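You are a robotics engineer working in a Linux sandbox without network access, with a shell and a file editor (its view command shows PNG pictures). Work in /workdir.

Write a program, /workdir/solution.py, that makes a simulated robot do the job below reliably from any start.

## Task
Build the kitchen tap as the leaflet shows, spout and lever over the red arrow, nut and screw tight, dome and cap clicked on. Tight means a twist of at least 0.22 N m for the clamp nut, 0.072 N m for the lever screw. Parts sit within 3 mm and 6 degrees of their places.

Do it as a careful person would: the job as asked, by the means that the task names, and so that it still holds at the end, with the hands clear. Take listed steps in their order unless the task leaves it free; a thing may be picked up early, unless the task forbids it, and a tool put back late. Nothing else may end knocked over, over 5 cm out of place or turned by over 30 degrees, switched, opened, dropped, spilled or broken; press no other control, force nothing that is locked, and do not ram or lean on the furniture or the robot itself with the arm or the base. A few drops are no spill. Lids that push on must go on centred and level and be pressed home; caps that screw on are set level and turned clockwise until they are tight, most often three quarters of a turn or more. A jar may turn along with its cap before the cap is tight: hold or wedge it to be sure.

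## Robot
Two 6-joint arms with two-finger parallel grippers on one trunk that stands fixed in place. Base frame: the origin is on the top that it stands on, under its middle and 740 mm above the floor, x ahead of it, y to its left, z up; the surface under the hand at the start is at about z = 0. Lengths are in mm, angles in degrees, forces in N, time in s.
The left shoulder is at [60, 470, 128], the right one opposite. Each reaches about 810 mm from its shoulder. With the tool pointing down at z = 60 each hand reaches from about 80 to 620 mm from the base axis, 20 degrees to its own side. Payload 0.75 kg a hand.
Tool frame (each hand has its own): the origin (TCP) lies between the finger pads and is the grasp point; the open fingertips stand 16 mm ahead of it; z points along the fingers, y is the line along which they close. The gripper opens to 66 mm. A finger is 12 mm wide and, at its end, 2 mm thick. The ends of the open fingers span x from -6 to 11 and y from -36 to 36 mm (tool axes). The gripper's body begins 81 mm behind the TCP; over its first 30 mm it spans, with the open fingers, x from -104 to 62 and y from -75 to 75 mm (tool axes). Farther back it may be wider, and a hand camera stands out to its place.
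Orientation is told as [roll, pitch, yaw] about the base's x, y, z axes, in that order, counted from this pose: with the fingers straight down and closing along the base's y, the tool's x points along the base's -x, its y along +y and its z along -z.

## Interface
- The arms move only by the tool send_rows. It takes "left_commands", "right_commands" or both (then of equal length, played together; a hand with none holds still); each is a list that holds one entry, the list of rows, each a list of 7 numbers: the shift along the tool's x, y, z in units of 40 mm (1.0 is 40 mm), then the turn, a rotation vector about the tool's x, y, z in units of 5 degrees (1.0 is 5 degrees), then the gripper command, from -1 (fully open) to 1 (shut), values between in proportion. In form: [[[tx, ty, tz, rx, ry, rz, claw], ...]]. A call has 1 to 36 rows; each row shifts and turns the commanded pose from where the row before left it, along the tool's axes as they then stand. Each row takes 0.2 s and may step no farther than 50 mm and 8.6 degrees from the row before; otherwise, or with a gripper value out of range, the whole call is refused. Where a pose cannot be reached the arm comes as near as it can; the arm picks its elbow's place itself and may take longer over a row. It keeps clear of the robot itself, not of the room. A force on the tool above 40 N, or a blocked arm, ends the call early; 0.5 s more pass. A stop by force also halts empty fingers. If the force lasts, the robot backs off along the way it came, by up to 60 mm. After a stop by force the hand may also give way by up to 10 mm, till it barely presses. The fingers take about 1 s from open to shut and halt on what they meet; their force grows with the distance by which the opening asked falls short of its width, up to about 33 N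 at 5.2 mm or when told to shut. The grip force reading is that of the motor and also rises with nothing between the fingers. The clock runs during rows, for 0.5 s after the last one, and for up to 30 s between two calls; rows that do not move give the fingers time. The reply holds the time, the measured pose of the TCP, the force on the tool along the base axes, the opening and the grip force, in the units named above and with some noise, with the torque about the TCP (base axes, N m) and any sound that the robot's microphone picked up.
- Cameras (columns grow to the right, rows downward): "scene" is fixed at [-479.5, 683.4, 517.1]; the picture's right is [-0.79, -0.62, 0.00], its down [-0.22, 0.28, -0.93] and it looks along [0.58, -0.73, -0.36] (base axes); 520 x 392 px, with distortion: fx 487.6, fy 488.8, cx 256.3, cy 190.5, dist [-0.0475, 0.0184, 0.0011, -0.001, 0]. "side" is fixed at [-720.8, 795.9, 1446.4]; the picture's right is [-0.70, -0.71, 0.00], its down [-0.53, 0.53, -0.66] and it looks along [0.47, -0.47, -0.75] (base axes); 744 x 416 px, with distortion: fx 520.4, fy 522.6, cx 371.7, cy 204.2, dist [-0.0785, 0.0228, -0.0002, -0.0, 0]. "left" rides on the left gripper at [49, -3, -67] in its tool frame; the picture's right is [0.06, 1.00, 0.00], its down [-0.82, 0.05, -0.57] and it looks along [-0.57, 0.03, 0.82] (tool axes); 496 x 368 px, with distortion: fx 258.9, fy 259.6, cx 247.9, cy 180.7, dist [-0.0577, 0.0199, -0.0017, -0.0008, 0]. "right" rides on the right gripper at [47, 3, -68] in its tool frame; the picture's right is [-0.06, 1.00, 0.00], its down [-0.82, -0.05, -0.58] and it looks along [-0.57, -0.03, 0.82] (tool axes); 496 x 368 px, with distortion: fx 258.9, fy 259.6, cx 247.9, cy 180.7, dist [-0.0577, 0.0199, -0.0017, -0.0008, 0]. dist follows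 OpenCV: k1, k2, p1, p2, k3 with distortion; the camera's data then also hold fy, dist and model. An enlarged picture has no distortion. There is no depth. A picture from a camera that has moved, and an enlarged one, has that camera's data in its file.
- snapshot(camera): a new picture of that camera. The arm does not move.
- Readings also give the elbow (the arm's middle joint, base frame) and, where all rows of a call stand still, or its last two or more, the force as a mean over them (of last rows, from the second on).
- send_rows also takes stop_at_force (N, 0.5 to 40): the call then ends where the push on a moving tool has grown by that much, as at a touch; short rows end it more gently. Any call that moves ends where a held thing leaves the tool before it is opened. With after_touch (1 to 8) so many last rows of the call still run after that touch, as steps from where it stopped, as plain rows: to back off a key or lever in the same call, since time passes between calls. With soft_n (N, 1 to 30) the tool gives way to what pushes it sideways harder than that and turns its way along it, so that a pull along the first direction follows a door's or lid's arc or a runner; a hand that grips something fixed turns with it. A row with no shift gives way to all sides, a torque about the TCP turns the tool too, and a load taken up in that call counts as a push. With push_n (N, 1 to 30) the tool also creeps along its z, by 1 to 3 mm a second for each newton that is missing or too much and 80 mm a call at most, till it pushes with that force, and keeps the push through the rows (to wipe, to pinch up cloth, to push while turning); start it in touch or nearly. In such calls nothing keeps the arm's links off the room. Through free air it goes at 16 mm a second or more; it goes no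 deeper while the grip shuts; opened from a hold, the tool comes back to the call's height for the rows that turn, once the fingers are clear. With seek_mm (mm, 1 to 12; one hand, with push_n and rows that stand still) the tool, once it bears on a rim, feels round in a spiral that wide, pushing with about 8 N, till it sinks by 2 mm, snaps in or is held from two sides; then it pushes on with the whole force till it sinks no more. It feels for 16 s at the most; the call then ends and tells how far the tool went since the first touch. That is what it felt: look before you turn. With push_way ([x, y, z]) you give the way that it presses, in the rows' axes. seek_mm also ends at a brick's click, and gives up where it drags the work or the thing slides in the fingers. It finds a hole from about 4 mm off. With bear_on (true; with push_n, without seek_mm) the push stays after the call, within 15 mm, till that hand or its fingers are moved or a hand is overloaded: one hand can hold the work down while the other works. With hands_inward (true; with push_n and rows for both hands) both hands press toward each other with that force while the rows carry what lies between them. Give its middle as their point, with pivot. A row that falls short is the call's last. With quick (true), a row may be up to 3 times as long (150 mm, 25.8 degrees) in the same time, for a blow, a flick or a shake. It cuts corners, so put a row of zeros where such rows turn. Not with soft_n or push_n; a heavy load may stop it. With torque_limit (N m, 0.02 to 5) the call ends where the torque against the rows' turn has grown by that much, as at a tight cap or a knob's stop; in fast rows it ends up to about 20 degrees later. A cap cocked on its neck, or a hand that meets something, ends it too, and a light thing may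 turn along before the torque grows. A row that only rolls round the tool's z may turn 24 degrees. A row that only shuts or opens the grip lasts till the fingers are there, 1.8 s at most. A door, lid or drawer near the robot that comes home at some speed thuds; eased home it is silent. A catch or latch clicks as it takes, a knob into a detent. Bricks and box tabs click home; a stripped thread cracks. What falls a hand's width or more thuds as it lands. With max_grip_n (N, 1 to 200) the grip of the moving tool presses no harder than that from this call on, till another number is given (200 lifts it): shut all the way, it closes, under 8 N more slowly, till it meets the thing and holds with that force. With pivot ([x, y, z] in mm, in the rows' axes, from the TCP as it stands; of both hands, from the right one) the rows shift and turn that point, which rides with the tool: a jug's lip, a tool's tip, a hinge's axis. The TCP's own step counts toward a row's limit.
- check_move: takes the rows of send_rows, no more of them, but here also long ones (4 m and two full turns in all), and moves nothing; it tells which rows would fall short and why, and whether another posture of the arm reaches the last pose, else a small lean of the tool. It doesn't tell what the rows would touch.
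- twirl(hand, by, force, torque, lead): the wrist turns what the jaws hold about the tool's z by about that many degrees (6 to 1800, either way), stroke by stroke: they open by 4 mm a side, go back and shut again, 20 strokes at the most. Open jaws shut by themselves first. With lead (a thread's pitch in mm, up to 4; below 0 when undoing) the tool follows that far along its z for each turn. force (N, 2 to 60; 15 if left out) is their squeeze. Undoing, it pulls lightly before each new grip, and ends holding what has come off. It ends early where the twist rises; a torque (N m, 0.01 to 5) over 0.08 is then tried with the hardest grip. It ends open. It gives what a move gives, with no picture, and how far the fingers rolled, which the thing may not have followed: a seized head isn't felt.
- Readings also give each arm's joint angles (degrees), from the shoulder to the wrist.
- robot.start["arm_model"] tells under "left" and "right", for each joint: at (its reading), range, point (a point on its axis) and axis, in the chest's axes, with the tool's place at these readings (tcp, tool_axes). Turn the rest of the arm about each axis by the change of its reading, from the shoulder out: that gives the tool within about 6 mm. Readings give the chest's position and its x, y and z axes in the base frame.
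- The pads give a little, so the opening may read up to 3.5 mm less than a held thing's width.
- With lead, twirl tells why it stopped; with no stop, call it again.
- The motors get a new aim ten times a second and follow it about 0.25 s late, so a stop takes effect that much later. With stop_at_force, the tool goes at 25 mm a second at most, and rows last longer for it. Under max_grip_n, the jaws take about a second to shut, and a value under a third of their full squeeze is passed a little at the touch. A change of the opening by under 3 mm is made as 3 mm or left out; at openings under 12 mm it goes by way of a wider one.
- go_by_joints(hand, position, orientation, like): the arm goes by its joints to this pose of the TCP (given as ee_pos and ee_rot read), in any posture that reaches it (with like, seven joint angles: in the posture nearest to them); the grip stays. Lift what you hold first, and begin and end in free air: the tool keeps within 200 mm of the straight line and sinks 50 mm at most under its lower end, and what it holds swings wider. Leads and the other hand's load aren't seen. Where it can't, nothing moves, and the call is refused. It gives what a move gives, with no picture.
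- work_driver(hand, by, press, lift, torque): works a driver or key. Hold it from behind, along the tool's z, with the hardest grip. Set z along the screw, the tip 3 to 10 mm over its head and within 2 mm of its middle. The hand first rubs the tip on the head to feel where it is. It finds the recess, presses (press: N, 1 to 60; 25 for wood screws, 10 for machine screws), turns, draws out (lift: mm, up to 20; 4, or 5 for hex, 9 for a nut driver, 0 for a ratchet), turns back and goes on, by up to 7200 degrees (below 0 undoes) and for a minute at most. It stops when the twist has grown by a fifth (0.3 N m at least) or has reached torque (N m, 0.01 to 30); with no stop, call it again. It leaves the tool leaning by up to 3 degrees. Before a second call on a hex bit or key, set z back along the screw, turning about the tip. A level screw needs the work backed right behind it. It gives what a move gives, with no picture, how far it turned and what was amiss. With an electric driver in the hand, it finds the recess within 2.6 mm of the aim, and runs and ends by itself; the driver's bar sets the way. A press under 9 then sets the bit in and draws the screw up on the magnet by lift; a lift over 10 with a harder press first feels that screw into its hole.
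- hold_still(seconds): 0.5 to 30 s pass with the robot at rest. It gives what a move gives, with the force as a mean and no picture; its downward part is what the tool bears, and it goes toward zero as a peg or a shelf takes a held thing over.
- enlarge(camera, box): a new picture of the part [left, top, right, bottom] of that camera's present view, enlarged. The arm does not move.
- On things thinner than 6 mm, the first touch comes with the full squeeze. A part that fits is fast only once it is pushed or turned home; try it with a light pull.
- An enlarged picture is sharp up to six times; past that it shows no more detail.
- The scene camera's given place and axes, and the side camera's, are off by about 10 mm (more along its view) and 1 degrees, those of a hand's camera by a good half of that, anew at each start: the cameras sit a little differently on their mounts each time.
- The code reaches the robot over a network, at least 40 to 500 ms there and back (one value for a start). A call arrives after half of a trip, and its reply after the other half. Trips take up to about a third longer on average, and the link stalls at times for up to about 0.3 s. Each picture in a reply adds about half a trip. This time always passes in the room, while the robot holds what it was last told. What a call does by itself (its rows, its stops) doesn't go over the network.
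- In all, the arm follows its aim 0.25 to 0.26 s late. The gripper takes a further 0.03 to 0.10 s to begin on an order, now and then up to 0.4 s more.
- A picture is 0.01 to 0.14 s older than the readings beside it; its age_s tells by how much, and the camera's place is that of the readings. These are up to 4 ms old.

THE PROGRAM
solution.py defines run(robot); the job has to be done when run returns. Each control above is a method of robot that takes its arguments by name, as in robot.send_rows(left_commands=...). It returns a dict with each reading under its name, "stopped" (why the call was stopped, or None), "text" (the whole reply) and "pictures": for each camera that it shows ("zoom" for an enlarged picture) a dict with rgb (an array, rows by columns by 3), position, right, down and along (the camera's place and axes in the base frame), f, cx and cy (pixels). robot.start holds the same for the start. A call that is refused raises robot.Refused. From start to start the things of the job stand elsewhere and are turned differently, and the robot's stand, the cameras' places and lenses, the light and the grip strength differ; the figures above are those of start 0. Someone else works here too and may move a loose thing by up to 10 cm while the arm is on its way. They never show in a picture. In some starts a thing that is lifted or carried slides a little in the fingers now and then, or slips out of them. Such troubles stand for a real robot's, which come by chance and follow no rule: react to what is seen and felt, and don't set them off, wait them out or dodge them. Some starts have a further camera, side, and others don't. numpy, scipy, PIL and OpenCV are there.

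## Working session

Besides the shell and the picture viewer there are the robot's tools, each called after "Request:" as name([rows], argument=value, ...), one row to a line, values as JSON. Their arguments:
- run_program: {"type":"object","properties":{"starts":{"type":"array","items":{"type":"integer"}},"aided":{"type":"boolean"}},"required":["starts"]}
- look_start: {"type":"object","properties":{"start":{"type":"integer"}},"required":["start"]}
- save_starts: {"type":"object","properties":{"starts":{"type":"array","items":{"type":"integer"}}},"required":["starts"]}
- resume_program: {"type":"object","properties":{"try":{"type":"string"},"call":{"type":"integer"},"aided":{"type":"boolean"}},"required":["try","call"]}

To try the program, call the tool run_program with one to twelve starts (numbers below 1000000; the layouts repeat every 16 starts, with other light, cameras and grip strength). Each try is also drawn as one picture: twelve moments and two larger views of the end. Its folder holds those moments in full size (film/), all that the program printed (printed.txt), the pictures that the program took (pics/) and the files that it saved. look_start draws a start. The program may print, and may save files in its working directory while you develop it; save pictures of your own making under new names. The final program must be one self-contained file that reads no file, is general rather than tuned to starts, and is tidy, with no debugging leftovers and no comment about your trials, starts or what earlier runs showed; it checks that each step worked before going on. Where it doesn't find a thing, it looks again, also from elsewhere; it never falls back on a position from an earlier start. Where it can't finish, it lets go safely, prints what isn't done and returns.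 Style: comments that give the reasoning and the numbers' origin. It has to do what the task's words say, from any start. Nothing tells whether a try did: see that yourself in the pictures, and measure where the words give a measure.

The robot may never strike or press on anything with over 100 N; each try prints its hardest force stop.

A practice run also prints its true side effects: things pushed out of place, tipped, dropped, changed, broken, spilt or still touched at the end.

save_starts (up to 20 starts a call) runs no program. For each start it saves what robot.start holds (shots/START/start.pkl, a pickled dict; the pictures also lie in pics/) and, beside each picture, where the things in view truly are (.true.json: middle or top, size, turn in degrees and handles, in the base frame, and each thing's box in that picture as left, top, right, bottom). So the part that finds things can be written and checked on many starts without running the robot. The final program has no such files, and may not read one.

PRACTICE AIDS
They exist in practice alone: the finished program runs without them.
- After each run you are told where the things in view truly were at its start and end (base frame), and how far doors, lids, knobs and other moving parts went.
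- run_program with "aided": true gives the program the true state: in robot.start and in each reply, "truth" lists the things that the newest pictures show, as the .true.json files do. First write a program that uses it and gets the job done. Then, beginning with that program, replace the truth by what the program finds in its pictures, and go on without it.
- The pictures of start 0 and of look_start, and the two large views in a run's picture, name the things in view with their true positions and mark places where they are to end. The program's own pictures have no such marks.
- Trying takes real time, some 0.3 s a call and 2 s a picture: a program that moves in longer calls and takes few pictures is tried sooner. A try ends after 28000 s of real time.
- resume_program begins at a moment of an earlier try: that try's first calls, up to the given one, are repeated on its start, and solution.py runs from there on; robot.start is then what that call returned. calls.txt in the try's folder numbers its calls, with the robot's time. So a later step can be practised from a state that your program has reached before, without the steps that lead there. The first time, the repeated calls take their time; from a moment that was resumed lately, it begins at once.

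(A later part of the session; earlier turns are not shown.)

```bash
cd /workdir && cat src/00_head.py src/10_geometry.py src/20_chain.py src/30_arm.py
```

```text
"""Builds the kitchen tap."""
import collections
import contextlib
import copy
import functools
import itertools
import math

import cv2
import numpy as np
from scipy import ndimage
from scipy.spatial import cKDTree
from scipy.spatial.transform import Rotation


# ---------------------------------------------------------------- geometry
# Poses are 4x4 matrices, lengths mm, angles degrees.

X, Y, Z = np.eye(3)


def unit(v):
    return v / np.maximum(np.linalg.norm(v, axis=-1, keepdims=True), 1e-9)


def wrap(angle, period=360):
    return (angle + period / 2) % period - period / 2


def rot(vector):
    return cv2.Rodrigues(np.radians(np.asarray(vector, float)))[0]


def rotvec(matrix):
    sine = (matrix[[2, 0, 1], [1, 2, 0]] - matrix[[1, 2, 0], [2, 0, 1]]) / 2
    size = max(math.sqrt(sine @ sine), 1e-12)
    return sine / size * math.degrees(math.atan2(size, (matrix[:3, :3].trace() - 1) / 2))


def pose(rotation=np.eye(3), place=(0, 0, 0)):
    result = np.eye(4)
    result[:3, :3], result[:3, 3] = rotation, place
    return result


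def shift(place):
    return pose(place=place)


def turn(vector):
    return pose(rot(vector))


def inv(T):
    return pose(T[:3, :3].T, -T[:3, :3].T @ T[:3, 3])


def apply(T, points):
    return np.asarray(points, float) @ T[:3, :3].T + T[:3, 3]


def from_six(six):
    return pose(rot(six[:3]), six[3:])


def to_six(T):
    return np.r_[rotvec(T), T[:3, 3]]


def heading(T):
    return math.degrees(math.atan2(T[1, 0], T[0, 0]))


def lean(T):
    return math.degrees(math.acos(np.clip(T[2, 2], -1, 1)))


def compass(angles):
    a = np.radians(angles)
    return np.stack([np.cos(a), np.sin(a), np.zeros_like(a)], -1)


def cross(a, b):
    """np.cross for single vectors, without its overhead."""
    return np.array([a[1] * b[2] - a[2] * b[1], a[2] * b[0] - a[0] * b[2], a[0] * b[1] - a[1] * b[0]])


def swing(axis, a, b):
    """The angle about an axis that takes a towards b."""
    return math.degrees(math.atan2(axis @ cross(a, b), a @ b - (a @ axis) * (b @ axis)))


def jacobian(function, x, step=1e-3):
    value = function(x)
    return value, np.array([(function(x + e * step) - value) / step for e in np.eye(len(x))]).T


DOWN = turn(180 * Y)  # the tool's orientation at roll, pitch, yaw = 0


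class Trouble(Exception):
    """A step did not work out; its caller may try again in another way."""


# ---------------------------------------------------------------- kinematics

JOINTS = [0, 1, 3, 4, 5, 6]  # the third of the seven reported angles is a dummy


class Chain:
    """An arm as its motors report it: waist, shoulder, elbow and a spherical wrist."""

    def __init__(self, start, side):
        model = start["arm_model"][side]
        chest = pose(np.array(start["chest axes"]).T, start["chest position"])
        self.home = np.array(model["at"])[JOINTS]
        self.low, self.high = np.array(model["range"])[JOINTS].T
        self.points = apply(chest, np.array(model["point"])[JOINTS])
        self.axes = unit(np.array(model["axis"])[JOINTS] @ chest[:3, :3].T)
        tool = chest @ pose(np.array(model["tool_axes"]).T, model["tcp"])
        self.tool = pose(Rotation.from_matrix(tool[:3, :3]).as_matrix(), tool[:3, 3])
        self.shoulder = self.points[1]
        self.wrist_in_tool = apply(inv(self.tool), self.points[4])

    def links(self, q):
        """How each link has moved since the start."""
        moved, result = np.eye(4), []
        for axis, point, angle in zip(self.axes, self.points, q - self.home):
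            R = rot(axis * angle)
            moved = moved @ pose(R, point - R @ point)
            result.append(moved)
        return result

    def forward(self, q):
        return self.links(q)[-1] @ self.tool

    def inverse(self, T):
        """Joint angles for a pose, elbow up and wrist unflipped; None beyond reach."""
        a = self.axes
        upper, fore = self.points[2] - self.shoulder, self.points[4] - self.points[2]
        wrist = apply(T, self.wrist_in_tool) - self.shoulder
        bend = (wrist @ wrist - upper @ upper - fore @ fore) / (2 * math.sqrt((upper @ upper) * (fore @ fore)))
        if abs(bend) > 1:
            return None
        d = np.zeros(6)
        d[0] = swing(a[0], upper + fore, wrist)
        d[2] = math.degrees(math.acos(bend)) - swing(a[2], upper, fore)
        waist, elbow = rot(a[0] * d[0]), rot(a[2] * d[2])
        d[1] = swing(a[1], upper + elbow @ fore, waist.T @ wrist)
        rest = (waist @ rot(a[1] * d[1]) @ elbow).T @ T[:3, :3] @ self.tool[:3, :3].T
        d[4] = math.degrees(math.acos(np.clip(a[3] @ rest @ self.tool[:3, 2], -1, 1)))
        at_home = swing(a[4], a[3], self.tool[:3, 2])
        d[4] = math.copysign(d[4], at_home) - at_home
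        pitch = rot(a[4] * d[4])
        d[3] = swing(a[3], pitch @ a[5], rest @ a[5])
        d[5] = swing(a[5], a[4], (rot(a[3] * d[3]) @ pitch).T @ rest @ a[4])
        return wrap(self.home + d)

    def allows(self, q, spare=3.0):
        """Inside the joint ranges, and off the straight elbow (11 degrees) and the straight wrist."""
        return (q is not None and (q > self.low + spare).all() and (q < self.high - spare).all()
                and q[2] > 18 and q[4] > 14)


# ---------------------------------------------------------------- one arm

# What the readings do not know: the base's tilt and shift, the six joints' zero errors, and the
# camera's tilt and shift on its mount. These are their likely sizes, from the robot's description.
ERROR_SPREAD = np.array([0.6] * 3 + [4.0] * 3 + [1.2, 1.0, 1.0, 3.0, 2.5, 3.0] + [0.6] * 3 + [6, 6, 12])
FULL_OPENING = 66.0
SHOULDER = np.eye(6)[1]
GIVE = np.array([4, 6, 7, 4, 3.2, 8])  # each joint stays within so many degrees of its command, even under load
TOUCH = 6.5  # friction alone makes Fz read up to 4 N while the hand sinks
TIP = np.array([3.7, 0, 15.8])  # midway between the fingertips, which end a little off the tool's axis


def camera_pose(picture):
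    axes = np.array([picture["right"], picture["down"], picture["along"]]).T
    return pose(Rotation.from_matrix(axes).as_matrix(), picture["position"])


class Arm:
    """Moves one arm by true poses. q holds the joint angles as read, aim those commanded."""

    def __init__(self, robot, side):
        self.robot, self.side = robot, side
        self.chain = Chain(robot.start, side)
        self.lens = robot.start["pictures"][side]
        self.told_mount = inv(self.chain.tool) @ camera_pose(self.lens)
        self.set_errors(np.zeros(len(ERROR_SPREAD)))
        self.heard, self.slipped = "", False
        self.read(robot.start)
        self.aim, self.slack = self.q.copy(), True  # slack: the shoulder may be anywhere in its play
        self.opening = FULL_OPENING
        self.part, self.held = None, None  # what is in the fingers, and its pose in the tool's frame

    def set_errors(self, errors):
        self.errors = errors
        self.base = shift(self.chain.shoulder) @ from_six(errors[:6]) @ shift(-self.chain.shoulder)
        self.zeros = errors[6:12]
        self.mount = self.told_mount @ from_six(errors[12:])

    def tool_at(self, q):
        return self.base @ self.chain.forward(q + self.zeros)

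    @property
    def tool(self):
        return self.tool_at(self.q)

    @property
    def clicked(self):
        return "snap" in self.heard or "click" in self.heard

    @property
    def holding(self):
        return self.part is not None and not self.slipped and abs(self.width + 1 - self.part.span) < 4

    @property
    def twist(self):
        """The torque against a clockwise turn. About the tool's own axis, only the last joint's friction shows."""
        return -self.moment @ self.chain.forward(self.q)[:3, 2]

    def solve(self, T, spare=3.0):
        """Joint readings at which the tool truly has this pose, or None."""
        q = self.chain.inverse(inv(self.base) @ T)
        q = None if q is None else q - self.zeros
        return q if self.chain.allows(q, spare) else None

    def joints_from(self, told):
        """Poses are reported finer than joint angles, except where the elbow is nearly straight."""
        q = self.chain.inverse(told)
        return q if q is not None and np.abs(q - self.q).max() < 3 else self.q

    def joints_of(self, picture):
        return self.joints_from(camera_pose(picture) @ inv(self.told_mount))

    def read(self, reply):
        side = self.side
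        self.q = np.array(reply[side + "_joint angles"])[JOINTS]
        attitude = Rotation.from_euler("xyz", reply[side + "_ee_rot"], degrees=True).as_matrix()
        self.q = self.joints_from(pose(attitude, reply[side + "_ee_pos"]) @ DOWN)
        self.force = np.array(reply.get(side + "_mean force", reply[side + "_force"]))
        self.moment = np.array(reply[side + "_moment"])
        self.width = reply[side + "_width"]
        self.heard += reply.get("heard", "")

    def steps(self, path):
        poses = [self.chain.forward(q) for q in path]
        return np.array([to_six(inv(a) @ b) for a, b in zip(poses, poses[1:])])

    def send(self, aims, speed=40.0, rest=0, **options):
        """Command a line of joint angles at so many mm a row. Returns why it ended early, or None."""
        path = [self.aim]
        for aim in aims:
            last = path[-1]
            turns, shifts = np.linalg.norm(self.steps(np.linspace(last, aim, 9)).reshape(8, 2, 3), axis=2).max(0) * 8
            size = max(shifts, 5.5 * turns, 5.5 * np.abs(aim - last).max())
            count = max(1, math.ceil(size / speed))  # 40 mm go with 7.3 degrees, under a row's 50 and 8.6
            path += list(np.linspace(last, aim, count + 1)[1:])
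        return self.play(self.steps(path + [path[-1]] * rest), path[-1], **options)

    def play(self, steps, aim, **options):
        self.slack = True
        claw = 1 - 2 * self.opening / FULL_OPENING
        rows = [np.r_[step[3:] / 40, step[:3] / 5, claw].tolist() for step in steps]
        for first in range(0, len(rows), 36):
            reply = self.robot.send_rows(**{self.side + "_commands": [rows[first:first + 36]]}, **options)
            self.read(reply)
            why = reply["stopped"] or ("out of reach" if "out of reach" in reply["text"] else None)
            if why:
                self.aim = self.q.copy()  # the robot does the same
                self.slipped |= "left the tool" in why
                return why
        self.aim = aim
        if (np.abs(aim - self.q) > GIVE).any():  # near a joint's end, or near itself, the robot drops rows without a word
            self.resync()
            return "it fell short"
        return None

    def roll(self, angle, step=20, **options):
        """Turn the last joint alone, clockwise as seen along the fingers; its reading then falls."""
        count = max(1, math.ceil(abs(angle) / step))
        return self.play([np.r_[0, 0, angle / count, 0, 0, 0]] * count, self.aim - np.eye(6)[5] * angle, **options)

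    def hoist(self, q):
        """A command that leaves the tool no lower than q has it, whichever way the shoulder came."""
        return q - SHOULDER * math.hypot(*(apply(self.tool_at(q), self.chain.wrist_in_tool) - self.chain.shoulder)[:2]) / 200

    def follow(self, path):
        """Go through these joint angles, in free air."""
        why = self.send([self.hoist(q) for q in path], 28 if self.part else 40)
        if why:
            raise Trouble(f"the {self.side} arm was stopped on its way: {why}")

    def levers(self, point):
        """How the tool turns and a point of it moves for a degree of each joint."""
        at, columns = apply(self.tool, point), []
        for link, axis, on_axis in zip(self.chain.links(self.q + self.zeros), self.chain.axes, self.chain.points):
            axis = (self.base @ link)[:3, :3] @ axis
            columns.append(np.r_[axis, np.radians(cross(axis, at - apply(self.base @ link, on_axis)))])
        return np.array(columns).T

    def change_for(self, move, twist=(0, 0, 0), point=TIP):
        """The change of joint angles that shifts a point of the tool and turns the tool about it."""
        at = apply(self.tool, point)
        now, then = (self.chain.inverse(inv(self.base) @ T @ self.tool)
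                     for T in (np.eye(4), shift(at + move) @ turn(twist) @ shift(-at)))
        if now is None or then is None:
            raise Trouble(f"the {self.side} arm is at the end of its reach")
        return wrap(then - now)

    def but_shoulder(self, change, point):
        """The change of the other joints that comes nearest to doing the same."""
        levers = self.levers(point) * np.c_[[1, 1, 1, 2, 2, 0.5]]
        return np.insert(np.linalg.lstsq(np.delete(levers, 1, 1), levers @ change, rcond=None)[0], 1, 0)

    def nudge(self, move, twist=(0, 0, 0), point=TIP, speed=6.0):
        """A fine move that never takes the shoulder back.

        On the forward side of its play the shoulder's friction bears a push; on the other side
        it gives way at once and tilts the tool.
        """
        change = self.change_for(move, twist, point)
        if change[1] < 0:
            change = self.but_shoulder(change, point)
        if self.slack:
            change[1] += max(0, self.q[1] - self.aim[1] - 0.4)
        why = self.send([self.aim + change], speed)
        self.slack = False
        return why

    def miss(self, T, point=TIP):
        return apply(T, point) - apply(self.tool, point), rotvec(T @ inv(self.tool))

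    def settle(self, T, point=TIP, across=0.5, upright=2.0, tries=14):
        """Come down on a pose from above, till a point of the tool is within so many mm of its place."""
        for _ in range(tries):
            move, twist = self.miss(T, point)
            if math.hypot(*move[:2]) < across and move[2] > -upright and np.linalg.norm(twist) < 0.6 + across / 2:
                return True
            gain = 0.8 if move[2] < -8 else 0.55
            move[2] = min(0, move[2] + 1.2)  # the arm creeps on by that much
            if self.nudge(move * gain, twist * gain, point) or self.force[2] > 2 * TOUCH:
                raise Trouble(f"the {self.side} hand met something on its way down")
        return False

    def sink(self, T, point, step, force):
        """Lower a point of the tool onto its place in T, or till Fz reads that force. Returns the mm left."""
        behind = 0.0
        while True:
            move, twist = self.miss(T, point)
            if move[2] > -0.5 or self.force[2] > force or behind > 4 + force / 2 or math.hypot(*move[:2]) > 5:
                return -move[2]
            down = min(step, 0.3 - move[2])
            aside = (move - move.clip(-0.2, 0.2)).clip(-1.2, 1.2) / 2  # a stuck joint that is pushed on jumps
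            if self.nudge(np.r_[aside[:2], -down], twist.clip(-1, 1) * 0.3, point):
                return -self.miss(T, point)[0][2]
            behind = max(0.0, 0.9 * behind + down - (self.miss(T, point)[0][2] - move[2]))

    def press(self, point, force):
        """Bear straight down till Fz reads that force. Shoulder and elbow give about 0.25 degrees per N m."""
        for _ in range(12):
            if self.force[2] > force - 1 or self.clicked:
                break
            torques = -np.degrees(self.levers(point)[5]) / 1000 * min(6, force - self.force[2])
            if self.send([self.aim + torques * [0, 0.12, 0.25, 0, 0, 0]], 4):
                break

    def relax(self):
        """Stop pushing; otherwise the hand would plunge as the fingers open."""
        self.send([self.q - 0.6 * SHOULDER], 6)

    def poise(self, T, point):
        """Bring a point of the tool to rest at its place in T, from a few mm off.

        In the middle of its play the shoulder does not creep. The elbow still sticks and slips,
        so the place has to hold for two calls running.
        """
        self.send([np.where(SHOULDER, (self.q + self.hoist(self.q)) / 2, self.aim)], 12)
        was_there = False
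        for _ in range(18):
            move = self.miss(T, point)[0]
            if move[2] < 0 and self.force[2] > TOUCH:
                move[2] = 0
            there = math.hypot(*move[:2]) < 1.2 and abs(move[2]) < 0.8
            if there and was_there:
                break
            step, was_there = (move / 2).clip(-1, 1) * (not there), there
            self.send([self.aim + self.but_shoulder(self.change_for(step, point=point), point)], 6)

    def lift(self, rise):
        path = raised(self, self.q, self.tool[2, 3] + rise, 12)
        return self.send([self.hoist(q) for q in path[1:]], 14)

    def grip(self, opening, rest=3, **options):
        self.opening = float(np.clip(opening, 0, FULL_OPENING))
        self.send([], rest=rest, **options)

    def resync(self):
        """After the robot's own routines the command is unknown; only this call sets it outright."""
        aim = self.q - 0.6 * SHOULDER
        T = self.chain.forward(aim)
        attitude = Rotation.from_matrix((T @ DOWN)[:3, :3]).as_euler("xyz", degrees=True)
        with contextlib.suppress(self.robot.Refused):
            self.read(self.robot.go_by_joints(hand=self.side, position=T[:3, 3].tolist(), orientation=attitude.tolist(),
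                                              like=np.insert(aim, 2, 0).tolist()))
            self.aim = aim

    def picture(self, low, high):
        """An enlarged picture of the view between two corners, given as shares of its size."""
        box = np.round(np.array([low, high]) * self.lens["rgb"].shape[1::-1]).astype(int)
        return View(self, self.robot.enlarge(camera=self.side, box=box.ravel().tolist())["pictures"]["zoom"])

    def look(self, points, margin=10.0):
        """A picture enlarged on these points, with a margin in mm."""
        size = np.array(self.lens["rgb"].shape[1::-1])
        seen = apply(inv(self.tool @ self.mount), np.atleast_2d(points))
        depth = np.maximum(seen[:, 2:], 20)
        flat = seen[:, :2] / depth
        flat = flat * (1 + self.lens["dist"][0] * np.minimum((flat ** 2).sum(1, keepdims=True), 1))
        at, pad = [self.lens["cx"], self.lens["cy"]] + self.lens["f"] * flat, self.lens["f"] * margin / depth
        low, high = ((at - pad).min(0) / size).clip(0, 1), ((at + pad).max(0) / size).clip(0, 1)
        half = max((high - low).max(), 1 / 6) / 2  # no detail is gained past six times
        middle = np.clip((low + high) / 2, half, 1 - half)
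        return self.picture(middle - half, middle + half)
```

```bash
cd /workdir && cat src/40_vision.py src/45_shapes.py src/46_parts.py
```

```text
# ---------------------------------------------------------------- fitting outlines to pictures

# An edge is told by a step in one mix of red, green and blue, which is higher inside the thing.
# Chrome takes any colour, so there a step of any kind counts.
ANY = np.zeros(3)
RED = np.array([1.0, -1.0, 0.0])
YELLOW = np.array([0.5, 0.5, -1.0])
PALE = np.array([0.7, 0.3, 0.0])
DARK = np.array([0.0, -0.4, -0.6])
BLUE = np.array([-1.0, -0.3, 0.8])
DIRECTIONS = 12  # edge directions told apart in coarse searches


class View:
    """One undistorted picture of a hand camera, with the joint angles at which it was taken."""

    def __init__(self, arm, picture):
        self.arm, self.q, self.width = arm, arm.joints_of(picture), arm.width
        self.part, self.held = arm.part, arm.held
        self.rgb = np.ascontiguousarray(picture["rgb"])
        self.f, self.centre = picture["f"], np.array([picture["cx"], picture["cy"]])
        self.size = np.array(self.rgb.shape[1::-1])

    @property
    def camera(self):
        """Worked out anew each time, so that old pictures gain from a later calibration."""
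        return self.arm.tool_at(self.q) @ self.arm.mount

    def pixels(self, in_camera):
        return self.centre + self.f * in_camera[..., :2] / np.maximum(in_camera[..., 2:], 1.0)

    def project(self, points):
        return self.pixels(apply(inv(self.camera), points))

    def rays(self, pixels):
        flat = (np.asarray(pixels, float) - self.centre) / self.f
        return unit(np.concatenate([flat, np.ones_like(flat[..., :1])], -1) @ self.camera[:3, :3].T)

    def on_level(self, pixels, height):
        eye, rays = self.camera[:3, 3], self.rays(pixels)
        return eye + rays * (height - eye[2]) / np.minimum(rays[..., 2:], -1e-3)

    def shows(self, pixels, border=3):
        return ((pixels > border) & (pixels < self.size - 1 - border)).all(-1)

    def reduced(self, point, scale):
        """The same view shrunk, if need be, till a pixel is so many mm at that point."""
        factor = np.linalg.norm(point - self.camera[:3, 3]) / (self.f * scale)
        if factor > 0.9:
            return self
        small = copy.copy(self)
        small.rgb = cv2.resize(self.rgb, None, fx=factor, fy=factor, interpolation=cv2.INTER_AREA)
        small.f, small.centre = self.f * factor, (self.centre + 0.5) * factor - 0.5
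        small.size = np.array(small.rgb.shape[1::-1])
        return small

    def smooth(self):
        return cv2.GaussianBlur(self.rgb.astype(np.float32), (0, 0), 0.8)

    def mask_of(self, solids):
        """The pixels covered by convex solids, each given by points in the camera's frame."""
        mask = np.zeros(self.rgb.shape[:2], np.uint8)
        for solid in solids:
            corners = np.clip(self.pixels(solid), -5000, 5000)
            cv2.fillConvexPoly(mask, cv2.convexHull(np.round(corners).astype(np.int32)), 1)
        return mask

    def fingers(self, sought=None):
        """The pixels hidden by the fingers, and by what they hold unless that is the part sought."""
        solids = finger_solids(self.width)
        if self.part and self.part is not sought:
            solids += [apply(self.held, solid) for solid in self.part.solids]
        mask = self.mask_of([apply(inv(self.arm.mount), solid) for solid in solids])
        return cv2.dilate(mask, np.ones((7, 7), np.uint8))


class Outline:
    """Points along a thing's visible edges: place, direction, outward side and kind of edge."""

    def __init__(self):
        self.rows = np.zeros((0, 4, 3))

    def add(self, points, along, outward, mix):
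        self.rows = np.concatenate([self.rows, np.stack(np.broadcast_arrays(points, along, outward, mix), 1)])

    def line(self, a, b, outward, mix, count):
        a, b = np.asarray(a, float), np.asarray(b, float)
        self.add(a + (b - a) * np.linspace(0.12, 0.88, count)[:, None], unit(b - a), outward, mix)

    def circle(self, radius, height, mix, angles, outward=1):
        spokes = compass(angles)
        self.add(spokes * radius + Z * height, compass(angles + 90), spokes * outward, mix)

    def flanks(self, radius, low, high, eye, mix, count):
        """The two lines along which an upright cylinder turns away from the eye."""
        distance = math.hypot(*eye[:2])
        if distance > 1.5 * radius:
            spread = math.degrees(math.acos(radius / distance))
            for spoke in compass(swing(Z, X, eye) + np.array([spread, -spread])):
                self.line(spoke * radius + Z * low, spoke * radius + Z * high, spoke, mix, count)

    def keep(self, which):
        self.rows = self.rows[which]
        return self

    @property
    def points(self):
        return self.rows[:, 0]


class Overlay:
    """An outline laid over one picture."""

    def __init__(self, view, camera, outline, hidden):
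        self.view, self.to_camera, self.outline, self.hidden = view, inv(camera), outline, hidden
        self.image = view.smooth()
        self.slopes = np.stack([cv2.Sobel(self.image, cv2.CV_32F, *d, ksize=3) / 8 for d in ((1, 0), (0, 1))])
        # Most of any picture is plain, so the median slope is the camera's grain.
        self.grain = max(0.8, float(np.median(np.linalg.norm(self.slopes[0, ::3, ::3], axis=-1))))

    def lay(self, T):
        """Model points in sight, their pixels, outward normals in the picture and colour mixes."""
        relative = self.to_camera @ T
        points, along, outward, mix = self.outline(inv(relative)[:3, 3]).rows.transpose(1, 0, 2)
        at, ahead, outside = (self.view.pixels(apply(relative, points + 0.1 * d)) for d in (0, along, outward))
        normals = unit(ahead - at)[:, ::-1] * [1, -1]
        normals *= np.where(((outside - at) * normals).sum(1, keepdims=True) < 0, -1, 1)
        seen = self.view.shows(at)
        columns, rows = np.round(at[seen]).astype(int).T
        seen[seen] = self.hidden[rows, columns] == 0
        return points[seen], at[seen], normals[seen], mix[seen]

    def edge_maps(self):
        """For each direction, how clearly (0 to 1) each pixel lies on an edge of that direction."""
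        return edge_maps(self.slopes, self.grain) * (self.hidden == 0)

    def slide(self, T, reach):
        """The best place for the outline within reach (mm) across the line of sight, and its score."""
        points, at, normals, _ = self.lay(T)
        if len(at) < 12:
            return T, -np.inf
        scale = apply(self.to_camera @ T, points.mean(0))[2] / self.view.f
        span = int(min(reach / scale, 150)) + 1
        votes = np.zeros((2 * span + 1, 2 * span + 1), np.float32)
        for corner, direction in zip(np.round(at).astype(int) - span, direction_of(normals)):
            (left, top), (right, bottom) = np.maximum(corner, 0), np.minimum(corner + 2 * span + 1, self.view.size)
            votes[top - corner[1]:bottom - corner[1], left - corner[0]:right - corner[0]] += \
                self.edge_maps[direction, top:bottom, left:right]
        _, score, _, best = cv2.minMaxLoc(votes)
        return shift((np.array(best) - span) * scale @ self.to_camera[:2, :3]) @ T, score - len(at) / 4

    def match(self, T, reach):
        """For each model point, the likeliest edge within reach (pixels) along its normal."""
        points, at, normals, mix = self.lay(T)
        if not len(at):
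            return points, at, normals, np.zeros(0)
        steps = np.arange(-reach - 3.5, reach + 3.6, 0.5)
        lines, aside = at[:, None] + normals[:, None] * steps[:, None], normals[:, None, ::-1] * [1.4, -1.4]
        colours = np.mean([cv2.remap(self.image, (lines + k * aside).astype(np.float32), None, cv2.INTER_LINEAR,
                                     borderMode=cv2.BORDER_REPLICATE) for k in (-1, 0, 1)], 0)  # evens out a thread
        fall = colours[:, :-2] - colours[:, 2:]
        rise = np.where(mix.any(1)[:, None], 1.5 * np.einsum("nsc,nc->ns", fall, mix), np.linalg.norm(fall, axis=2))
        before, here, after, steps = rise[:, 4:-6], rise[:, 5:-5], rise[:, 6:-4], steps[6:-6]
        sharp = here - np.minimum(rise[:, :-10], rise[:, 10:]).clip(0)  # a shadow's slope goes on to both sides
        clarity = np.where((here >= before) & (here > after) & (sharp > 2.5 * self.grain) & (sharp > 0.3 * here),
                           sharp / (np.abs(sharp) + 8 * self.grain), 0)
        pick = np.arange(len(at)), (clarity * np.exp(-0.5 * (steps / reach) ** 2)).argmax(1)
        between = 0.25 * (before[pick] - after[pick]) / np.minimum(before[pick] - 2 * here[pick] + after[pick], -1e-6)
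        offsets = steps[pick[1]] + np.clip(between, -0.5, 0.5)
        return points, at + normals * offsets[:, None], normals, clarity[pick]


def direction_of(normals):
    return np.round(np.arctan2(normals[..., 1], normals[..., 0]) / np.pi * DIRECTIONS).astype(int) % DIRECTIONS


def edge_maps(slopes, grain):
    xx, xy, yy = ((slopes[i] * slopes[j]).sum(-1) for i, j in ((0, 0), (0, 1), (1, 1)))
    energy = xx + yy + 1e-6
    # Dividing by the strongest slope nearby keeps a glaring edge as thin as a faint one.
    clarity = np.sqrt(energy / (cv2.dilate(energy, np.ones((5, 5), np.uint8)) + (5 * grain) ** 2))
    maps = []
    for c, s, _ in compass(np.arange(DIRECTIONS) * 180 / DIRECTIONS).tolist():
        maps.append(clarity * ((c * c * xx + 2 * c * s * xy + s * s * yy) / energy) ** 4)
    return np.array(maps)


Fit = collections.namedtuple("Fit", "pose share count information")


def refine(overlays, T, expected, spread, reaches=(4, 3, 2, 1.5)):
    """Move a pose until its outline lies on the pictures' edges.

    spread tells how far (degrees about, mm along the bench's axes) it may be from the expected one.
    The result's share is the part of the outline in sight that found an edge.
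    """
    def varied(six):
        return pose(rot(six[:3]) @ expected[:3, :3], expected[:3, 3] + six[3:])

    def misses(moved):
        return np.concatenate([((o.view.pixels(apply(o.to_camera @ moved, points)) - found) * normals).sum(1)
                               for o, (points, found, normals, _) in zip(overlays, matches)])

    x, prior = np.r_[rotvec(T @ inv(expected)), (T - expected)[:3, 3]], np.diag(1 / np.square(spread))
    for reach in reaches:
        matches = [overlay.match(varied(x), reach) for overlay in overlays]
        clarity = np.concatenate([match[3] for match in matches])
        if len(clarity) < 12:
            return Fit(T, 0.0, 0, np.zeros((6, 6)))
        for _ in range(3):
            miss, slope = jacobian(lambda six: misses(varied(six)), x)
            weights = clarity / (1 + (miss / (0.3 * reach)) ** 2)
            x = x - np.linalg.solve(slope.T * weights @ slope + prior, slope.T @ (weights * miss) + prior @ x)
    T = varied(x)
    miss, slope = jacobian(lambda six: misses(T @ from_six(six)), np.zeros(6))
    hits = (np.abs(miss) < 1.0) & (clarity > 0)
    return Fit(T, hits.mean(), int(hits.sum()), slope[hits].T @ slope[hits])


# ---------------------------------------------------------------- the stand and the hand

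# The stand's frame lies on the bench under the tap body, with x along the red arrow.
SLAB_TOP, SLAB_BACK, SLAB_FRONT, SLAB_SIDE, SLAB_BEVEL = 50.0, -74.5, 75.5, 55.0, 2.5
BODY_RADIUS, BODY_TOP = 20.5, 124.0
ARROW = np.c_[[67.1, 50.9, 50.9, 37.5, 37.5, 50.9, 50.9], [0, 16, 5.3, 5.3, -5.3, -5.3, -16], [SLAB_TOP] * 7]


def stand_outline(eye):
    outline = Outline()
    for a, b in zip(ARROW, np.roll(ARROW, -1, 0)):
        outline.line(a, b, cross(b - a, Z), RED, int(np.linalg.norm(b - a) / 2.4))
    corners = np.array([(SLAB_FRONT, SLAB_SIDE, SLAB_TOP), (SLAB_BACK, SLAB_SIDE, SLAB_TOP),
                        (SLAB_BACK, -SLAB_SIDE, SLAB_TOP), (SLAB_FRONT, -SLAB_SIDE, SLAB_TOP)])
    for a, b in zip(corners, np.roll(corners, -1, 0)):
        outward = unit(cross(b - a, Z))
        behind = (a - eye) @ outward
        if behind > 0:  # only the far edges stand out against the bench
            bevel = SLAB_BEVEL * (outward if behind > eye[2] - SLAB_TOP else Z)
            outline.line(a - bevel, b - bevel, outward, PALE, 20)
    # Drop what the body hides: lines of sight that pass through it below its top.
    sight = outline.points[:, None] + (eye - outline.points)[:, None] * \
        np.linspace(0, (BODY_TOP + 2 - SLAB_TOP) / max(eye[2] - SLAB_TOP, 80), 30)[:, None]
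    outline.keep(np.hypot(sight[..., 0], sight[..., 1]).min(1) > BODY_RADIUS + 2)
    outline.flanks(BODY_RADIUS, SLAB_TOP, BODY_TOP, eye, YELLOW, 16)
    facing = swing(Z, X, eye)
    spread = math.degrees(math.acos(min(1.0, BODY_RADIUS / math.hypot(*eye[:2]))))
    far_rim = facing + np.linspace(spread + 6, 354 - spread, 30)
    outline.circle(BODY_RADIUS, BODY_TOP, YELLOW, far_rim[np.abs(wrap(far_rim - 180)) > 16])  # but for the notch
    if spread > 50:
        outline.circle(BODY_RADIUS, SLAB_TOP, YELLOW, facing + np.linspace(6 - spread, spread - 6, 20))
    return outline


# A fingertip ends 15.8 mm ahead of the TCP and spans x from -1.3 to 8.7, so its middle is off the tool's axis.
TIP_Z, TIP_FAR, TIP_NEAR, TIP_THICKNESS = 15.8, -1.3, 8.7, 1.6
FINGER_TAPER = [0.38, 0.2, 0.11, 0.42]  # growth per mm behind the tip: far side, camera side, inner face, back


def finger_section(width, back):
    """Corners of the +y finger some mm behind its tip: far inner, near inner, near outer, far outer."""
    far, near = TIP_FAR - FINGER_TAPER[0] * back, TIP_NEAR + FINGER_TAPER[1] * back
    inner = width / 2 + FINGER_TAPER[2] * back
    outer = width / 2 + TIP_THICKNESS + FINGER_TAPER[3] * min(back, 56)
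    return np.c_[[far, near, near, far], [inner, inner, outer, outer], np.full(4, TIP_Z - back)]


def finger_solids(width):
    """Each finger as two convex pieces: the blade, and the knuckle beside the camera."""
    blade = np.vstack([finger_section(width, back) for back in (0, 56, 75)])
    knuckle = np.vstack([finger_section(width, 54), finger_section(width, 64) + 9 * X,
                         finger_section(width, 76) + 6 * X])
    return [solid * [1, side, 1] for solid in (blade, knuckle) for side in (1, -1)]


def finger_outline(width):
    outline = Outline()
    for side in (1, -1):
        tip, root = (finger_section(width, back) * [1, side, 1] for back in (0, 14))
        outline.line(tip[0], tip[1], -side * Y, DARK, 14)
        outline.line(tip[0], root[0], -side * Y, DARK, 14)
        outline.line(tip[2], root[2], X, DARK, 14)
    return outline


# ---------------------------------------------------------------- the parts

class Prism:
    """A piece of a part, upright in its own frame: round (a radius) or flat-sided (corners).

    edges names those that show well. A chrome wall mirrors the bench, so its foot does not.
    """

    def __init__(self, section, low, high, edges, mix=ANY, hole=False, frame=np.eye(4)):
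        self.low, self.high, self.edges, self.mix, self.hole, self.frame = low, high, edges, mix, hole, frame
        self.radius = section if np.isscalar(section) else None
        self.corners = compass(np.arange(0, 360, 15)) * section if self.radius else section
        sides = np.roll(self.corners, -1, 0) - self.corners
        self.normals = unit(np.cross(sides, Z))
        if self.radius:
            angles = np.linspace(0, 360, 20 + 4 * int(section / 3), endpoint=False)
            self.rim = compass(angles) * section, compass(angles + 90), compass(angles)
        else:
            counts = np.clip(np.linalg.norm(sides, axis=1) / 3, 4, 40).astype(int)
            which, part = np.array([(k, (i + 0.5) / n) for k, n in enumerate(counts) for i in range(n)]).T
            which = which.astype(int)
            self.rim = self.corners[which] + sides[which] * part[:, None], unit(sides)[which], self.normals[which]

    @property
    def hull(self):
        return apply(self.frame, np.vstack([self.corners + Z * self.low, self.corners + Z * self.high]))

    def skin(self):
        """Points all over its wall and top."""
        heights = np.linspace(self.low, self.high, 2 + int((self.high - self.low) / 4))
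        return apply(self.frame, np.vstack([self.rim[0] + Z * height for height in heights]
                                           + [self.rim[0] * share + Z * self.high for share in np.arange(0, 1, 0.125)]))

    def holds(self, points):
        """Which points are inside; a margin of 0.15 mm keeps an edge from hiding itself."""
        local, margin = apply(inv(self.frame), points), -0.15 if self.hole else 0.15
        inside = (local[:, 2] > self.low + margin) & (local[:, 2] < self.high - margin)
        if self.radius:
            inside &= local[:, 0] ** 2 + local[:, 1] ** 2 < (self.radius - margin) ** 2
        else:
            inside[inside] = (local[inside] @ self.normals.T < (self.corners * self.normals).sum(1) - margin).all(1)
        return inside

    def outline(self, eye):
        eye, outline = apply(inv(self.frame), eye), Outline()
        points, along, outward = self.rim
        for name, height, facing in (("top", self.high, eye[2] > self.high), ("foot", self.low, eye[2] < self.low)):
            if name in self.edges:
                side = -outward if self.hole else outward
                between_faces = (((eye - points) * side).sum(1) > 0) == facing
                outline.add(points + Z * height, along, side, np.where(between_faces[:, None], ANY, self.mix))
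        if "sides" in self.edges:
            count = int(np.clip((self.high - self.low) / min(2.5, (self.radius or 9) / 2.5), 4, 24))
            if self.radius:
                outline.flanks(self.radius, self.low, self.high, eye, self.mix, count)
            else:
                facing = ((eye - self.corners) * self.normals).sum(1) > 0
                for corner in self.corners[facing != np.roll(facing, 1)]:
                    outline.line(corner + Z * self.low, corner + Z * self.high, corner - self.corners.mean(0),
                                 self.mix, count)
        outline.rows[:, :3] = outline.rows[:, :3] @ self.frame[:3, :3].T
        outline.rows[:, 0] += self.frame[:3, 3]
        return outline


def box(back, front, side):
    return np.array([(front, side, 0), (back, side, 0), (back, -side, 0), (front, -side, 0)], float)


def twelve_sided(radius):
    return compass(np.arange(15, 360, 30)) * radius


def lying(height, tilt=0, roll=0):
    """The pose of a part on the bench."""
    return shift(Z * height) @ turn(Y * tilt) @ turn(X * roll)


SIGHT_STEPS = np.r_[0.6, np.arange(1.5, 30, 1.5), np.arange(30, 120, 3)]


class Part:
    """A part in the frame it has on the tap: the origin under its hub, x along the arrow."""

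    def __init__(self, name, pieces, seat, entry, grip, yaws=range(0, 360, 15), period=0, detail=0.25,
                 rests=(lying(0),), falls=(), fallen=()):
        self.name, self.pieces = name, pieces
        self.seat, self.entry = seat, entry  # the origin's height when home, and where it first meets the tap
        self.span, self.waist, self.bite = grip  # its width and height where gripped; how far the tips reach past
        self.yaws = yaws  # the turns at which it can be gripped
        self.period = period  # the turn after which it looks the same again; 0 for a round part
        self.detail = detail  # mm to a pixel for fitting it
        self.rests, self.falls = list(rests), list(falls)  # how it is laid out; how else it may lie after a fall
        self.fallen = Part(name, fallen, seat, entry, grip) if fallen else self  # it shows other edges then
        self.mark = Z * (-5 if lean(rests[0]) > 45 else pieces[0].high)  # what it is sought by: its top, or its middle
        self.solids = [piece.hull for piece in pieces if not piece.hole]
        self.corners = np.vstack(self.solids)
        self.skin = np.vstack([piece.skin() for piece in pieces if not piece.hole])
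        self.skin = self.skin[np.unique(np.round(self.skin / 3), axis=0, return_index=True)[1]]

    def toppled(self, T):
        return lean(T) > 45 + lean(self.rests[0])

    def holds(self, points):
        inside = np.zeros(len(points), bool)
        for piece in self.pieces:
            inside[piece.holds(points)] = not piece.hole
        return inside

    def hides(self, points, eye):
        sight = points[:, None] + unit(eye - points)[:, None] * SIGHT_STEPS[:, None]
        return self.holds(sight.reshape(-1, 3)).reshape(sight.shape[:2]).any(1)

    def outline(self, eye):
        outline = Outline()
        outline.rows = np.concatenate([piece.outline(eye).rows for piece in self.pieces if piece.edges])
        return outline.keep(~self.hides(outline.points, eye))


BODY = Prism(BODY_RADIUS, SLAB_TOP, BODY_TOP, "")
SLAB = Prism(box(SLAB_BACK, SLAB_FRONT, SLAB_SIDE), 0, SLAB_TOP, "")
BASE_RING = Part("base ring", [
    Prism(28.0, 0, 10, "top"), Prism(22.6, 9.4, 10, "top", hole=True), Prism(21.45, 0, 9.15, "top", hole=True),
], seat=50, entry=124, grip=(54, 7, 4.5))
SPOUT = Part("spout", [
    Prism(25.9, 0, 48, "top"), Prism(9.5, 30, 175, "sides", frame=shift(Z * 16) @ turn(Y * 71.5)),
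    Prism(10, 52, 80, "", frame=shift(X * 181)), Prism(21.3, 0, 48, "top", hole=True),
], seat=59, entry=124, grip=(50, 45, 3.5), yaws=(90, 270), period=360, detail=0.35,
    rests=[lying(6.3, 14), lying(0)], falls=[lying(25, 5, 90), lying(25, 5, -90)], fallen=[
    Prism(25.9, 0, 48, "top foot sides"), Prism(9.5, 30, 175, "sides", frame=shift(Z * 16) @ turn(Y * 71.5)),
])
SLIP_RING = Part("slip ring", [
    Prism(26.0, 0, 5, "top foot"), Prism(21.4, 0, 5, "top", hole=True),
], seat=107, entry=124, grip=(50, 4.5, 3.5), rests=[lying(0), lying(12)])
CARTRIDGE = Part("cartridge", [
    Prism(17.5, 0, 33.5, "top foot sides"), Prism(12.1, 33.5, 48, "top foot sides"),
    Prism(box(-4.75, 4.75, 4.75), 48, 66, "top foot sides", YELLOW),
    Prism(box(-20.5, -17, 3), 23, 33, "top foot sides", RED),
], seat=91, entry=124, grip=(24, 42, 5), period=360, falls=[lying(17, 90)], fallen=[
    Prism(17.5, 0, 33.5, "top foot sides"), Prism(12.1, 33.5, 48, "top sides"), Prism(6, 48, 66, ""),
])
NUT = Part("clamp nut", [
    Prism(twelve_sided(24.4), 0, 14, "top foot sides", YELLOW), Prism(twelve_sided(13.35), 0, 14, "top", hole=True),
], seat=115, entry=124, grip=(47, 8, 5), yaws=range(0, 360, 30), period=30)
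DOME = Part("dome", [
    Prism(27.9, 0, 17.9, "top"), Prism(24.8, 17, 23, "top"), Prism(14.3, 0, 25, "top", hole=True),
], seat=111.5, entry=129, grip=(54, 13, 5), falls=[lying(25, 180)], fallen=[
    Prism(27.0, 0, 1, "foot"), Prism(24.6, 0, 1, "foot", hole=True), Prism(14.3, 23, 25, "foot", hole=True),
])
LEVER = Part("lever", [
    Prism(18.5, 0, 16.5, ""), Prism(17.6, 16, 18, "top"), Prism(box(17, 84.7, 8), 7, 13, "top"),
    Prism(box(17, 82.2, 5.6), 12, 15.5, "top"), Prism(2.8, 0, 18, "top", hole=True),
], seat=144, entry=157, grip=(37, 10, 5), yaws=(0, 30, 150, 180, 210, 330), period=360,
    rests=[lying(1.9, 6), lying(0)], falls=[lying(18, 178)], fallen=[
    Prism(18.0, 0, 18, "foot"), Prism(box(17, 84.7, 8), 10, 13, "foot"), Prism(box(17, 82.2, 5.6), 7.5, 11, "foot"),
    Prism(2.8, 13, 18, "foot", hole=True), Prism(box(-5.2, 5.2, 5.2), 0, 13, "foot", hole=True),
])
SCREW = Part("screw", [
    Prism(4.3, 0, 3, "foot sides"), Prism(3.55, 2.8, 4.1, "top"), Prism(2.3, -13.1, 0, "sides"),
    Prism(1.85, -13.8, -13.1, "foot"),
], seat=162, entry=171.3, grip=(8.6, 1.5, 2.6), yaws=(0, 12, -12), rests=[lying(4.2, 80)])
CAP = Part("cap", [
    Prism(10.95, 0, 8.5, "top foot sides"),
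], seat=162, entry=166, grip=(22, 6.5, 4), detail=0.18, falls=[lying(10.5, 180), lying(10.6, 90)], fallen=[
    Prism(10.95, 0, 8.5, "top foot sides"), Prism(5.9, 0, 5, "foot", hole=True),
])
PARTS = [BASE_RING, SPOUT, SLIP_RING, CARTRIDGE, NUT, DOME, LEVER, SCREW, CAP]  # in the leaflet's order


def before(part):
    return PARTS[:PARTS.index(part)]


def built_on(part):
    """The part together with what is on the tap before it, which hides some of its edges."""
    under = [(BODY, 0)] + [(piece, other.seat) for other in before(part) for piece in other.pieces if not piece.hole]
    whole = copy.copy(part)
    whole.pieces = part.pieces + [Prism(piece.radius or piece.corners, piece.low, piece.high, "",
                                        frame=shift(Z * (seat - part.seat)) @ piece.frame) for piece, seat in under]
    return whole


def fit_part(view, part, guesses, reach, spread):
    """The pose near any of the guesses at which the part's outline best matches the picture."""
    shape = part.fallen if part.toppled(guesses[0]) else part
    coarse, fine = (Overlay(v, v.camera, shape.outline, v.fingers(part))
                    for v in (view.reduced(guesses[0][:3, 3], part.detail * k) for k in (3, 1)))
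    starts = sorted((coarse.slide(T, reach) + (T,) for T in guesses), key=lambda start: -start[1])[:3]
    fits = [refine([fine], refine([coarse], T, guess, spread, (3, 2)).pose, guess, spread) for T, _, guess in starts]
    return max(fits + [refine([fine], guesses[0], guesses[0], spread)], key=worth)


def worth(fit):
    return fit.count * fit.share


def fit_on_tap(view, part, home):
    """The part's pose on the tap, where it may have stuck at any height above its seat."""
    rises = np.arange(-2, min(part.entry - part.seat, 30) + 4, 2)
    turns = [turn(Z * yaw) @ turn(Y * droop) for yaw in (range(-12, 13, 4) if part.period else (0,))
             for droop in ((0, 4) if part is LEVER else (0,))]  # the lever droops till its screw is tight
    guesses = [shift(Z * rise) @ home @ turned for rise in rises for turned in turns]
    return fit_part(view, built_on(part), [home] + guesses, 1.5, [3, 3, 10, 1, 1, 3])
```

```bash
cd /workdir && cat src/60_room.py src/70_cell.py
```

```text
# ---------------------------------------------------------------- keeping clear of things

@functools.lru_cache(None)
def hand_balls(opening):
    """The hand as balls (x, y, z, radius); those far from the tips are padded, since they stray more."""
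    balls = [(55, 0, -75, 18), (35, 0, -80, 14), (-50, 0, -125, 22), (-100, 12, -127, 36), (-100, -12, -127, 36)]
    balls += [(0, y, -97, 24) for y in range(-60, 61, 20)] + [(0, 0, z, 42) for z in (-125, -160, -200)]
    for back in (1, 4, 8, 13, 19, 27, 37, 49, 62, 76):
        (far, inner, z), _, (near, outer, _), _ = finger_section(opening, back)
        near, half = near + 0.13 * back, (outer - inner) / 2
        for x in np.linspace(far + half, near - half, 4):
            balls += [(x, side * (inner + half), z, half + 0.07 * back) for side in (1, -1)]
    return np.array(balls, float)


def arm_balls(arm, q, opening, load=None):
    """Centres and radii of balls round the forearm, the hand and the points that it carries."""
    links = arm.chain.links(q + arm.zeros)
    elbow, wrist = (apply(arm.base @ links[k], arm.chain.points[k]) for k in (2, 4))
    balls = hand_balls(round(opening))
    if load is not None:
        balls = np.vstack([balls, np.c_[load, np.ones(len(load))]])
    centres = apply(arm.base @ links[-1] @ arm.chain.tool, balls[:, :3])
    return np.vstack([centres, np.linspace(elbow, wrist, 10)]), np.r_[balls[:, 3], np.full(10, 38)]


def load_of(part, held):
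    return None if part is None else apply(held, part.skin[::max(1, len(part.skin) // 150)])


class Room:
    """Everything that an arm must not touch, as a cloud of points over the bench."""

    def __init__(self, cloud):
        self.tree = cKDTree(cloud)

    def distance(self, points, limit=80):
        return np.minimum(self.tree.query(points, distance_upper_bound=limit)[0], limit)

    def gap(self, arm, q, opening, load=None, bench=True):
        centres, radii = arm_balls(arm, q, opening, load)
        free = self.distance(centres) - radii
        above = (centres[:, 2] - radii)[bench | (radii > 6)]  # fingertips have to come down to the bench
        return min(free.min(), above.min())

    def gap_along(self, arm, path, load):
        gaps = []
        for a, b in zip(path, path[1:]):
            count = 2 + int(np.abs(b - a) @ [10, 10, 8, 4, 4, 2] / 25)  # mm that the hand moves per degree
            gaps += [self.gap(arm, q, arm.width, load) for q in np.linspace(a, b, count)]
        return min(gaps)

    def route(self, arm, end):
        """Up, across and down, at the lowest height that leaves room for the arm's 20 mm of play."""
        load, routes = load_of(arm.part, arm.held), []
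        for height in (0, 110, 160, 210, 250, 290, 330, 380):
            up, down = raised(arm, arm.q, height), raised(arm, end, height)[::-1]
            gap = min(self.gap_along(arm, [up[-1], down[0]], load),
                      self.gap_along(arm, [arm.q] + up, load) + 22, self.gap_along(arm, down + [end], load) + 22)
            routes.append((gap - height / 100, up[1:] + down))
            if gap > 22:
                return routes[-1][1]
        gap, path = max(routes, key=lambda route: route[0])
        if gap < 4:
            raise Trouble(f"the {arm.side} arm has no clear way")
        return path


def raised(arm, q, height, step=40):
    """Joint angles from q up to a height: straight up while that is in reach, then by the shoulder."""
    path = [q]
    while len(path) < 12 and (T := arm.tool_at(path[-1]))[2, 3] < height - 5:
        rise = min(step, height - T[2, 3])
        q = arm.solve(shift(Z * rise) @ T)
        path.append(path[-1] - SHOULDER * rise / 9 if q is None else q)
    return path


def effort(a, b):
    """Roughly the seconds between two postures."""
    return (np.abs(a - b) * [1.6, 1.6, 1.3, 1, 1, 1]).max() / 36


def attitude(yaw, pitch=0.0):
    """Fingers down, turned by yaw; a positive pitch swings them towards the camera's side."""
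    return turn(Z * yaw) @ DOWN @ turn(Y * pitch)


def viewpoints(arm, target, distance, pitch):
    """Postures that have the target in the upper half of the picture, where the fingers never are."""
    sight = apply(arm.mount, distance * unit(np.array([0, -0.2, 1])))
    for yaw in range(0, 360, 15):
        q = arm.solve(shift(target) @ attitude(yaw, pitch) @ shift(-sight), spare=6)
        if q is not None and q[2] > 30 and abs(q[3]) < 80:
            yield q


PLUMB = 24  # the pitch at which such a viewpoint is straight above its target


# ---------------------------------------------------------------- the two arms on their bench

# Spots from above which the hand cameras, between them, see all of the bench that is in reach.
LOOKOUTS = np.array([(x, side * y) for side in (1, -1)
                     for x, y in ((400, 110), (190, 90), (130, 260), (390, 320), (540, 230))])


def grid(xs, ys, zs):
    return np.stack(np.meshgrid(xs, ys, zs, indexing="ij"), -1).reshape(-1, 3).astype(float)


def robot_cloud(arms):
    """The post in the middle, which leans backwards, and the arms' feet."""
    pieces = [Prism(52, 0, 50, ""), Prism(40, 50, 120, ""), Prism(22, 0, 500, "", frame=shift(Z * 100) @ turn(Y * -15))]
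    for arm in arms:
        foot = shift(arm.chain.shoulder * [1, 1, 0])
        pieces += [Prism(radius, 0, height, "", frame=foot) for radius, height in ((108, 8), (68, 85), (55, 170))]
    return np.vstack([piece.skin()[::2] for piece in pieces])


class Cell:
    """What is known of the bench, and how the arms get about on it."""

    def __init__(self, robot):
        self.robot = robot
        self.arms = [Arm(robot, "left"), Arm(robot, "right")]
        self.body = robot_cloud(self.arms)
        # Until the bench has been seen, the hands stay as high as they start, and higher over its far end.
        ys = np.arange(-600, 600, 20)
        self.clutter = np.vstack([grid(np.arange(0, 520, 20), ys, 215), grid(np.arange(520, 800, 20), ys, 270)])
        self.calibration = self.busy = None
        self.places, self.last_seen = {}, {}  # the pose of each part found; where a missing one was
        self.overviews, self.details = [], []

    @property
    def stand(self):
        return self.calibration.stand

    def nearest(self, place):
        return sorted(self.arms, key=lambda arm: np.linalg.norm(arm.chain.shoulder - place))

    def other(self, arm):
        return self.arms[arm is self.arms[0]]

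    def home(self, part):
        return self.stand @ shift(Z * part.seat)

    def room(self, but=None, built=(), at_tap=False, clutter=True):
        """What is in the way, but for one part; with some parts as if built on, or without the tap's column."""
        places = self.places | {part: self.home(part) for part in built}
        cloud = np.vstack([self.body] + [self.clutter] * clutter
                          + [apply(T, part.skin) for part, T in places.items() if part is not but])
        if self.calibration:  # the slab is sunk a little, so that fingertips can come down on it
            cloud = np.vstack([cloud, apply(self.stand, np.vstack([SLAB.skin() - 3 * Z, BODY.skin()]))])
        if at_tap:
            cloud = cloud[np.linalg.norm(cloud[:, :2] - self.stand[:2, 3], axis=1) > np.where(cloud[:, 2] > 52, 31, 60)]
        return Room(cloud)

    def drive(self, arm, q):
        if arm is not self.busy:  # a stop of one arm also resets the other one's command
            self.busy = arm
            arm.resync()
        arm.follow(self.room().route(arm, q))

    def park(self, arm):
        """Fold an arm up in front of its own shoulder, out of the other one's way."""
        parked = np.array([8.0, -22, 0, 0, 0, 0]) + [0, 0, 95, 0, 100, 0]
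        if np.abs(arm.q - parked)[:3].max() > 8:
            self.drive(arm, parked)

    def travel(self, arm, q):
        if arm.tool_at(q)[1, 3] * np.sign(arm.chain.shoulder[1]) < 380:
            self.park(self.other(arm))
        self.drive(arm, q)

    def clear_viewpoints(self, arm, target, distances, pitches):
        """Viewpoints with room for the arm, in the order of these pitches and distances, then by nearness."""
        room, load = self.room(), load_of(arm.part, arm.held)
        for pitch, distance in itertools.product(pitches, distances):
            for q in sorted(viewpoints(arm, target, distance, pitch), key=lambda q: effort(q, arm.q)):
                if room.gap(arm, q, FULL_OPENING, load) > 25:
                    yield q

    def face(self, target, distances, pitches):
        """Take an arm to where it sees the target. Returns that arm, or None."""
        for arm in self.nearest(target):
            for q in self.clear_viewpoints(arm, target, distances, pitches):
                arm.opening = FULL_OPENING
                self.travel(arm, q)
                return arm
        return None

    def tour(self, arm, target, distances, pitches, count):
        """Whole pictures of a target, from postures as unlike each other as can be."""
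        options = np.array(list(self.clear_viewpoints(arm, target, distances, pitches)))
        chosen = [arm.q]
        for _ in range(min(count, len(options))):
            apart = np.linalg.norm((options[:, None] - chosen) * [3, 2, 1.5, 1, 1.5, 0.6], axis=2).min(1)
            chosen.append(options[apart.argmax()])
        for q in sorted(chosen[1:], key=lambda q: q[5] * -np.sign(arm.q[5])):
            self.travel(arm, q)
            yield arm.picture((0, 0), (1, 1))

    def scan(self, spots):
        """From high over each spot, keep one whole picture, and return four enlarged enough to show a screw."""
        details = []
        for spot in spots:
            if arm := self.face(np.r_[spot, 0], (365, 400), PLUMB + np.array([0, -8, 8, -18, 18])):
                self.overviews.append(arm.picture((0, 0), (1, 1)))
                details += [arm.picture(corner, np.add(corner, 0.46)) for corner in itertools.product((0.07, 0.47), (0, 0.4))]
        return details

    def views_of_red(self):
        """Further pictures of each red patch so far, from several sides."""
        for middle in [middle for view in self.overviews for middle in red_patches(view)]:
            yield from self.tour(self.nearest(middle)[0], middle, (330,), (PLUMB, 8), 3)

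    def find_stand(self):
        for view in itertools.chain(self.overviews, self.views_of_red()):
            found = spot_stand(view)
            if found is not None:
                self.calibration = Calibration(self.arms, pose(rot(Z * heading(found)), found[:3, 3] * [1, 1, 0]))
                self.calibration.add_stand(view, 30)
                return
        raise Trouble("the stand with the tap body is nowhere in sight")

    def calibrate(self, arm, distances, pitches, count):
        good = 0
        for overview in self.tour(arm, apply(self.stand, Z * 80), distances, pitches, count):
            self.overviews.append(overview)
            view = arm.look(apply(self.stand, np.vstack([SLAB.hull[4:], BODY.hull])), 25 if good < 2 else 8)
            good += self.calibration.add_stand(view, 70 if good < 3 else 20)

    def get_bearings(self):
        self.details = self.scan(LOOKOUTS)
        self.find_stand()
        for arm in self.arms[::-1]:
            any(self.calibration.add_fingers(view, 36) for view in self.overviews if view.arm is arm)
            for _ in range(4):
                if self.calibration.add_fingers(arm.look(apply(arm.tool, finger_outline(arm.width).points), 4), 8):
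                    break
                self.calibrate(arm, (300, 360), (-10, 10, 30), 1)
            self.calibrate(arm, (280, 340, 400), (-15, 0, 15, 30), 6)
```

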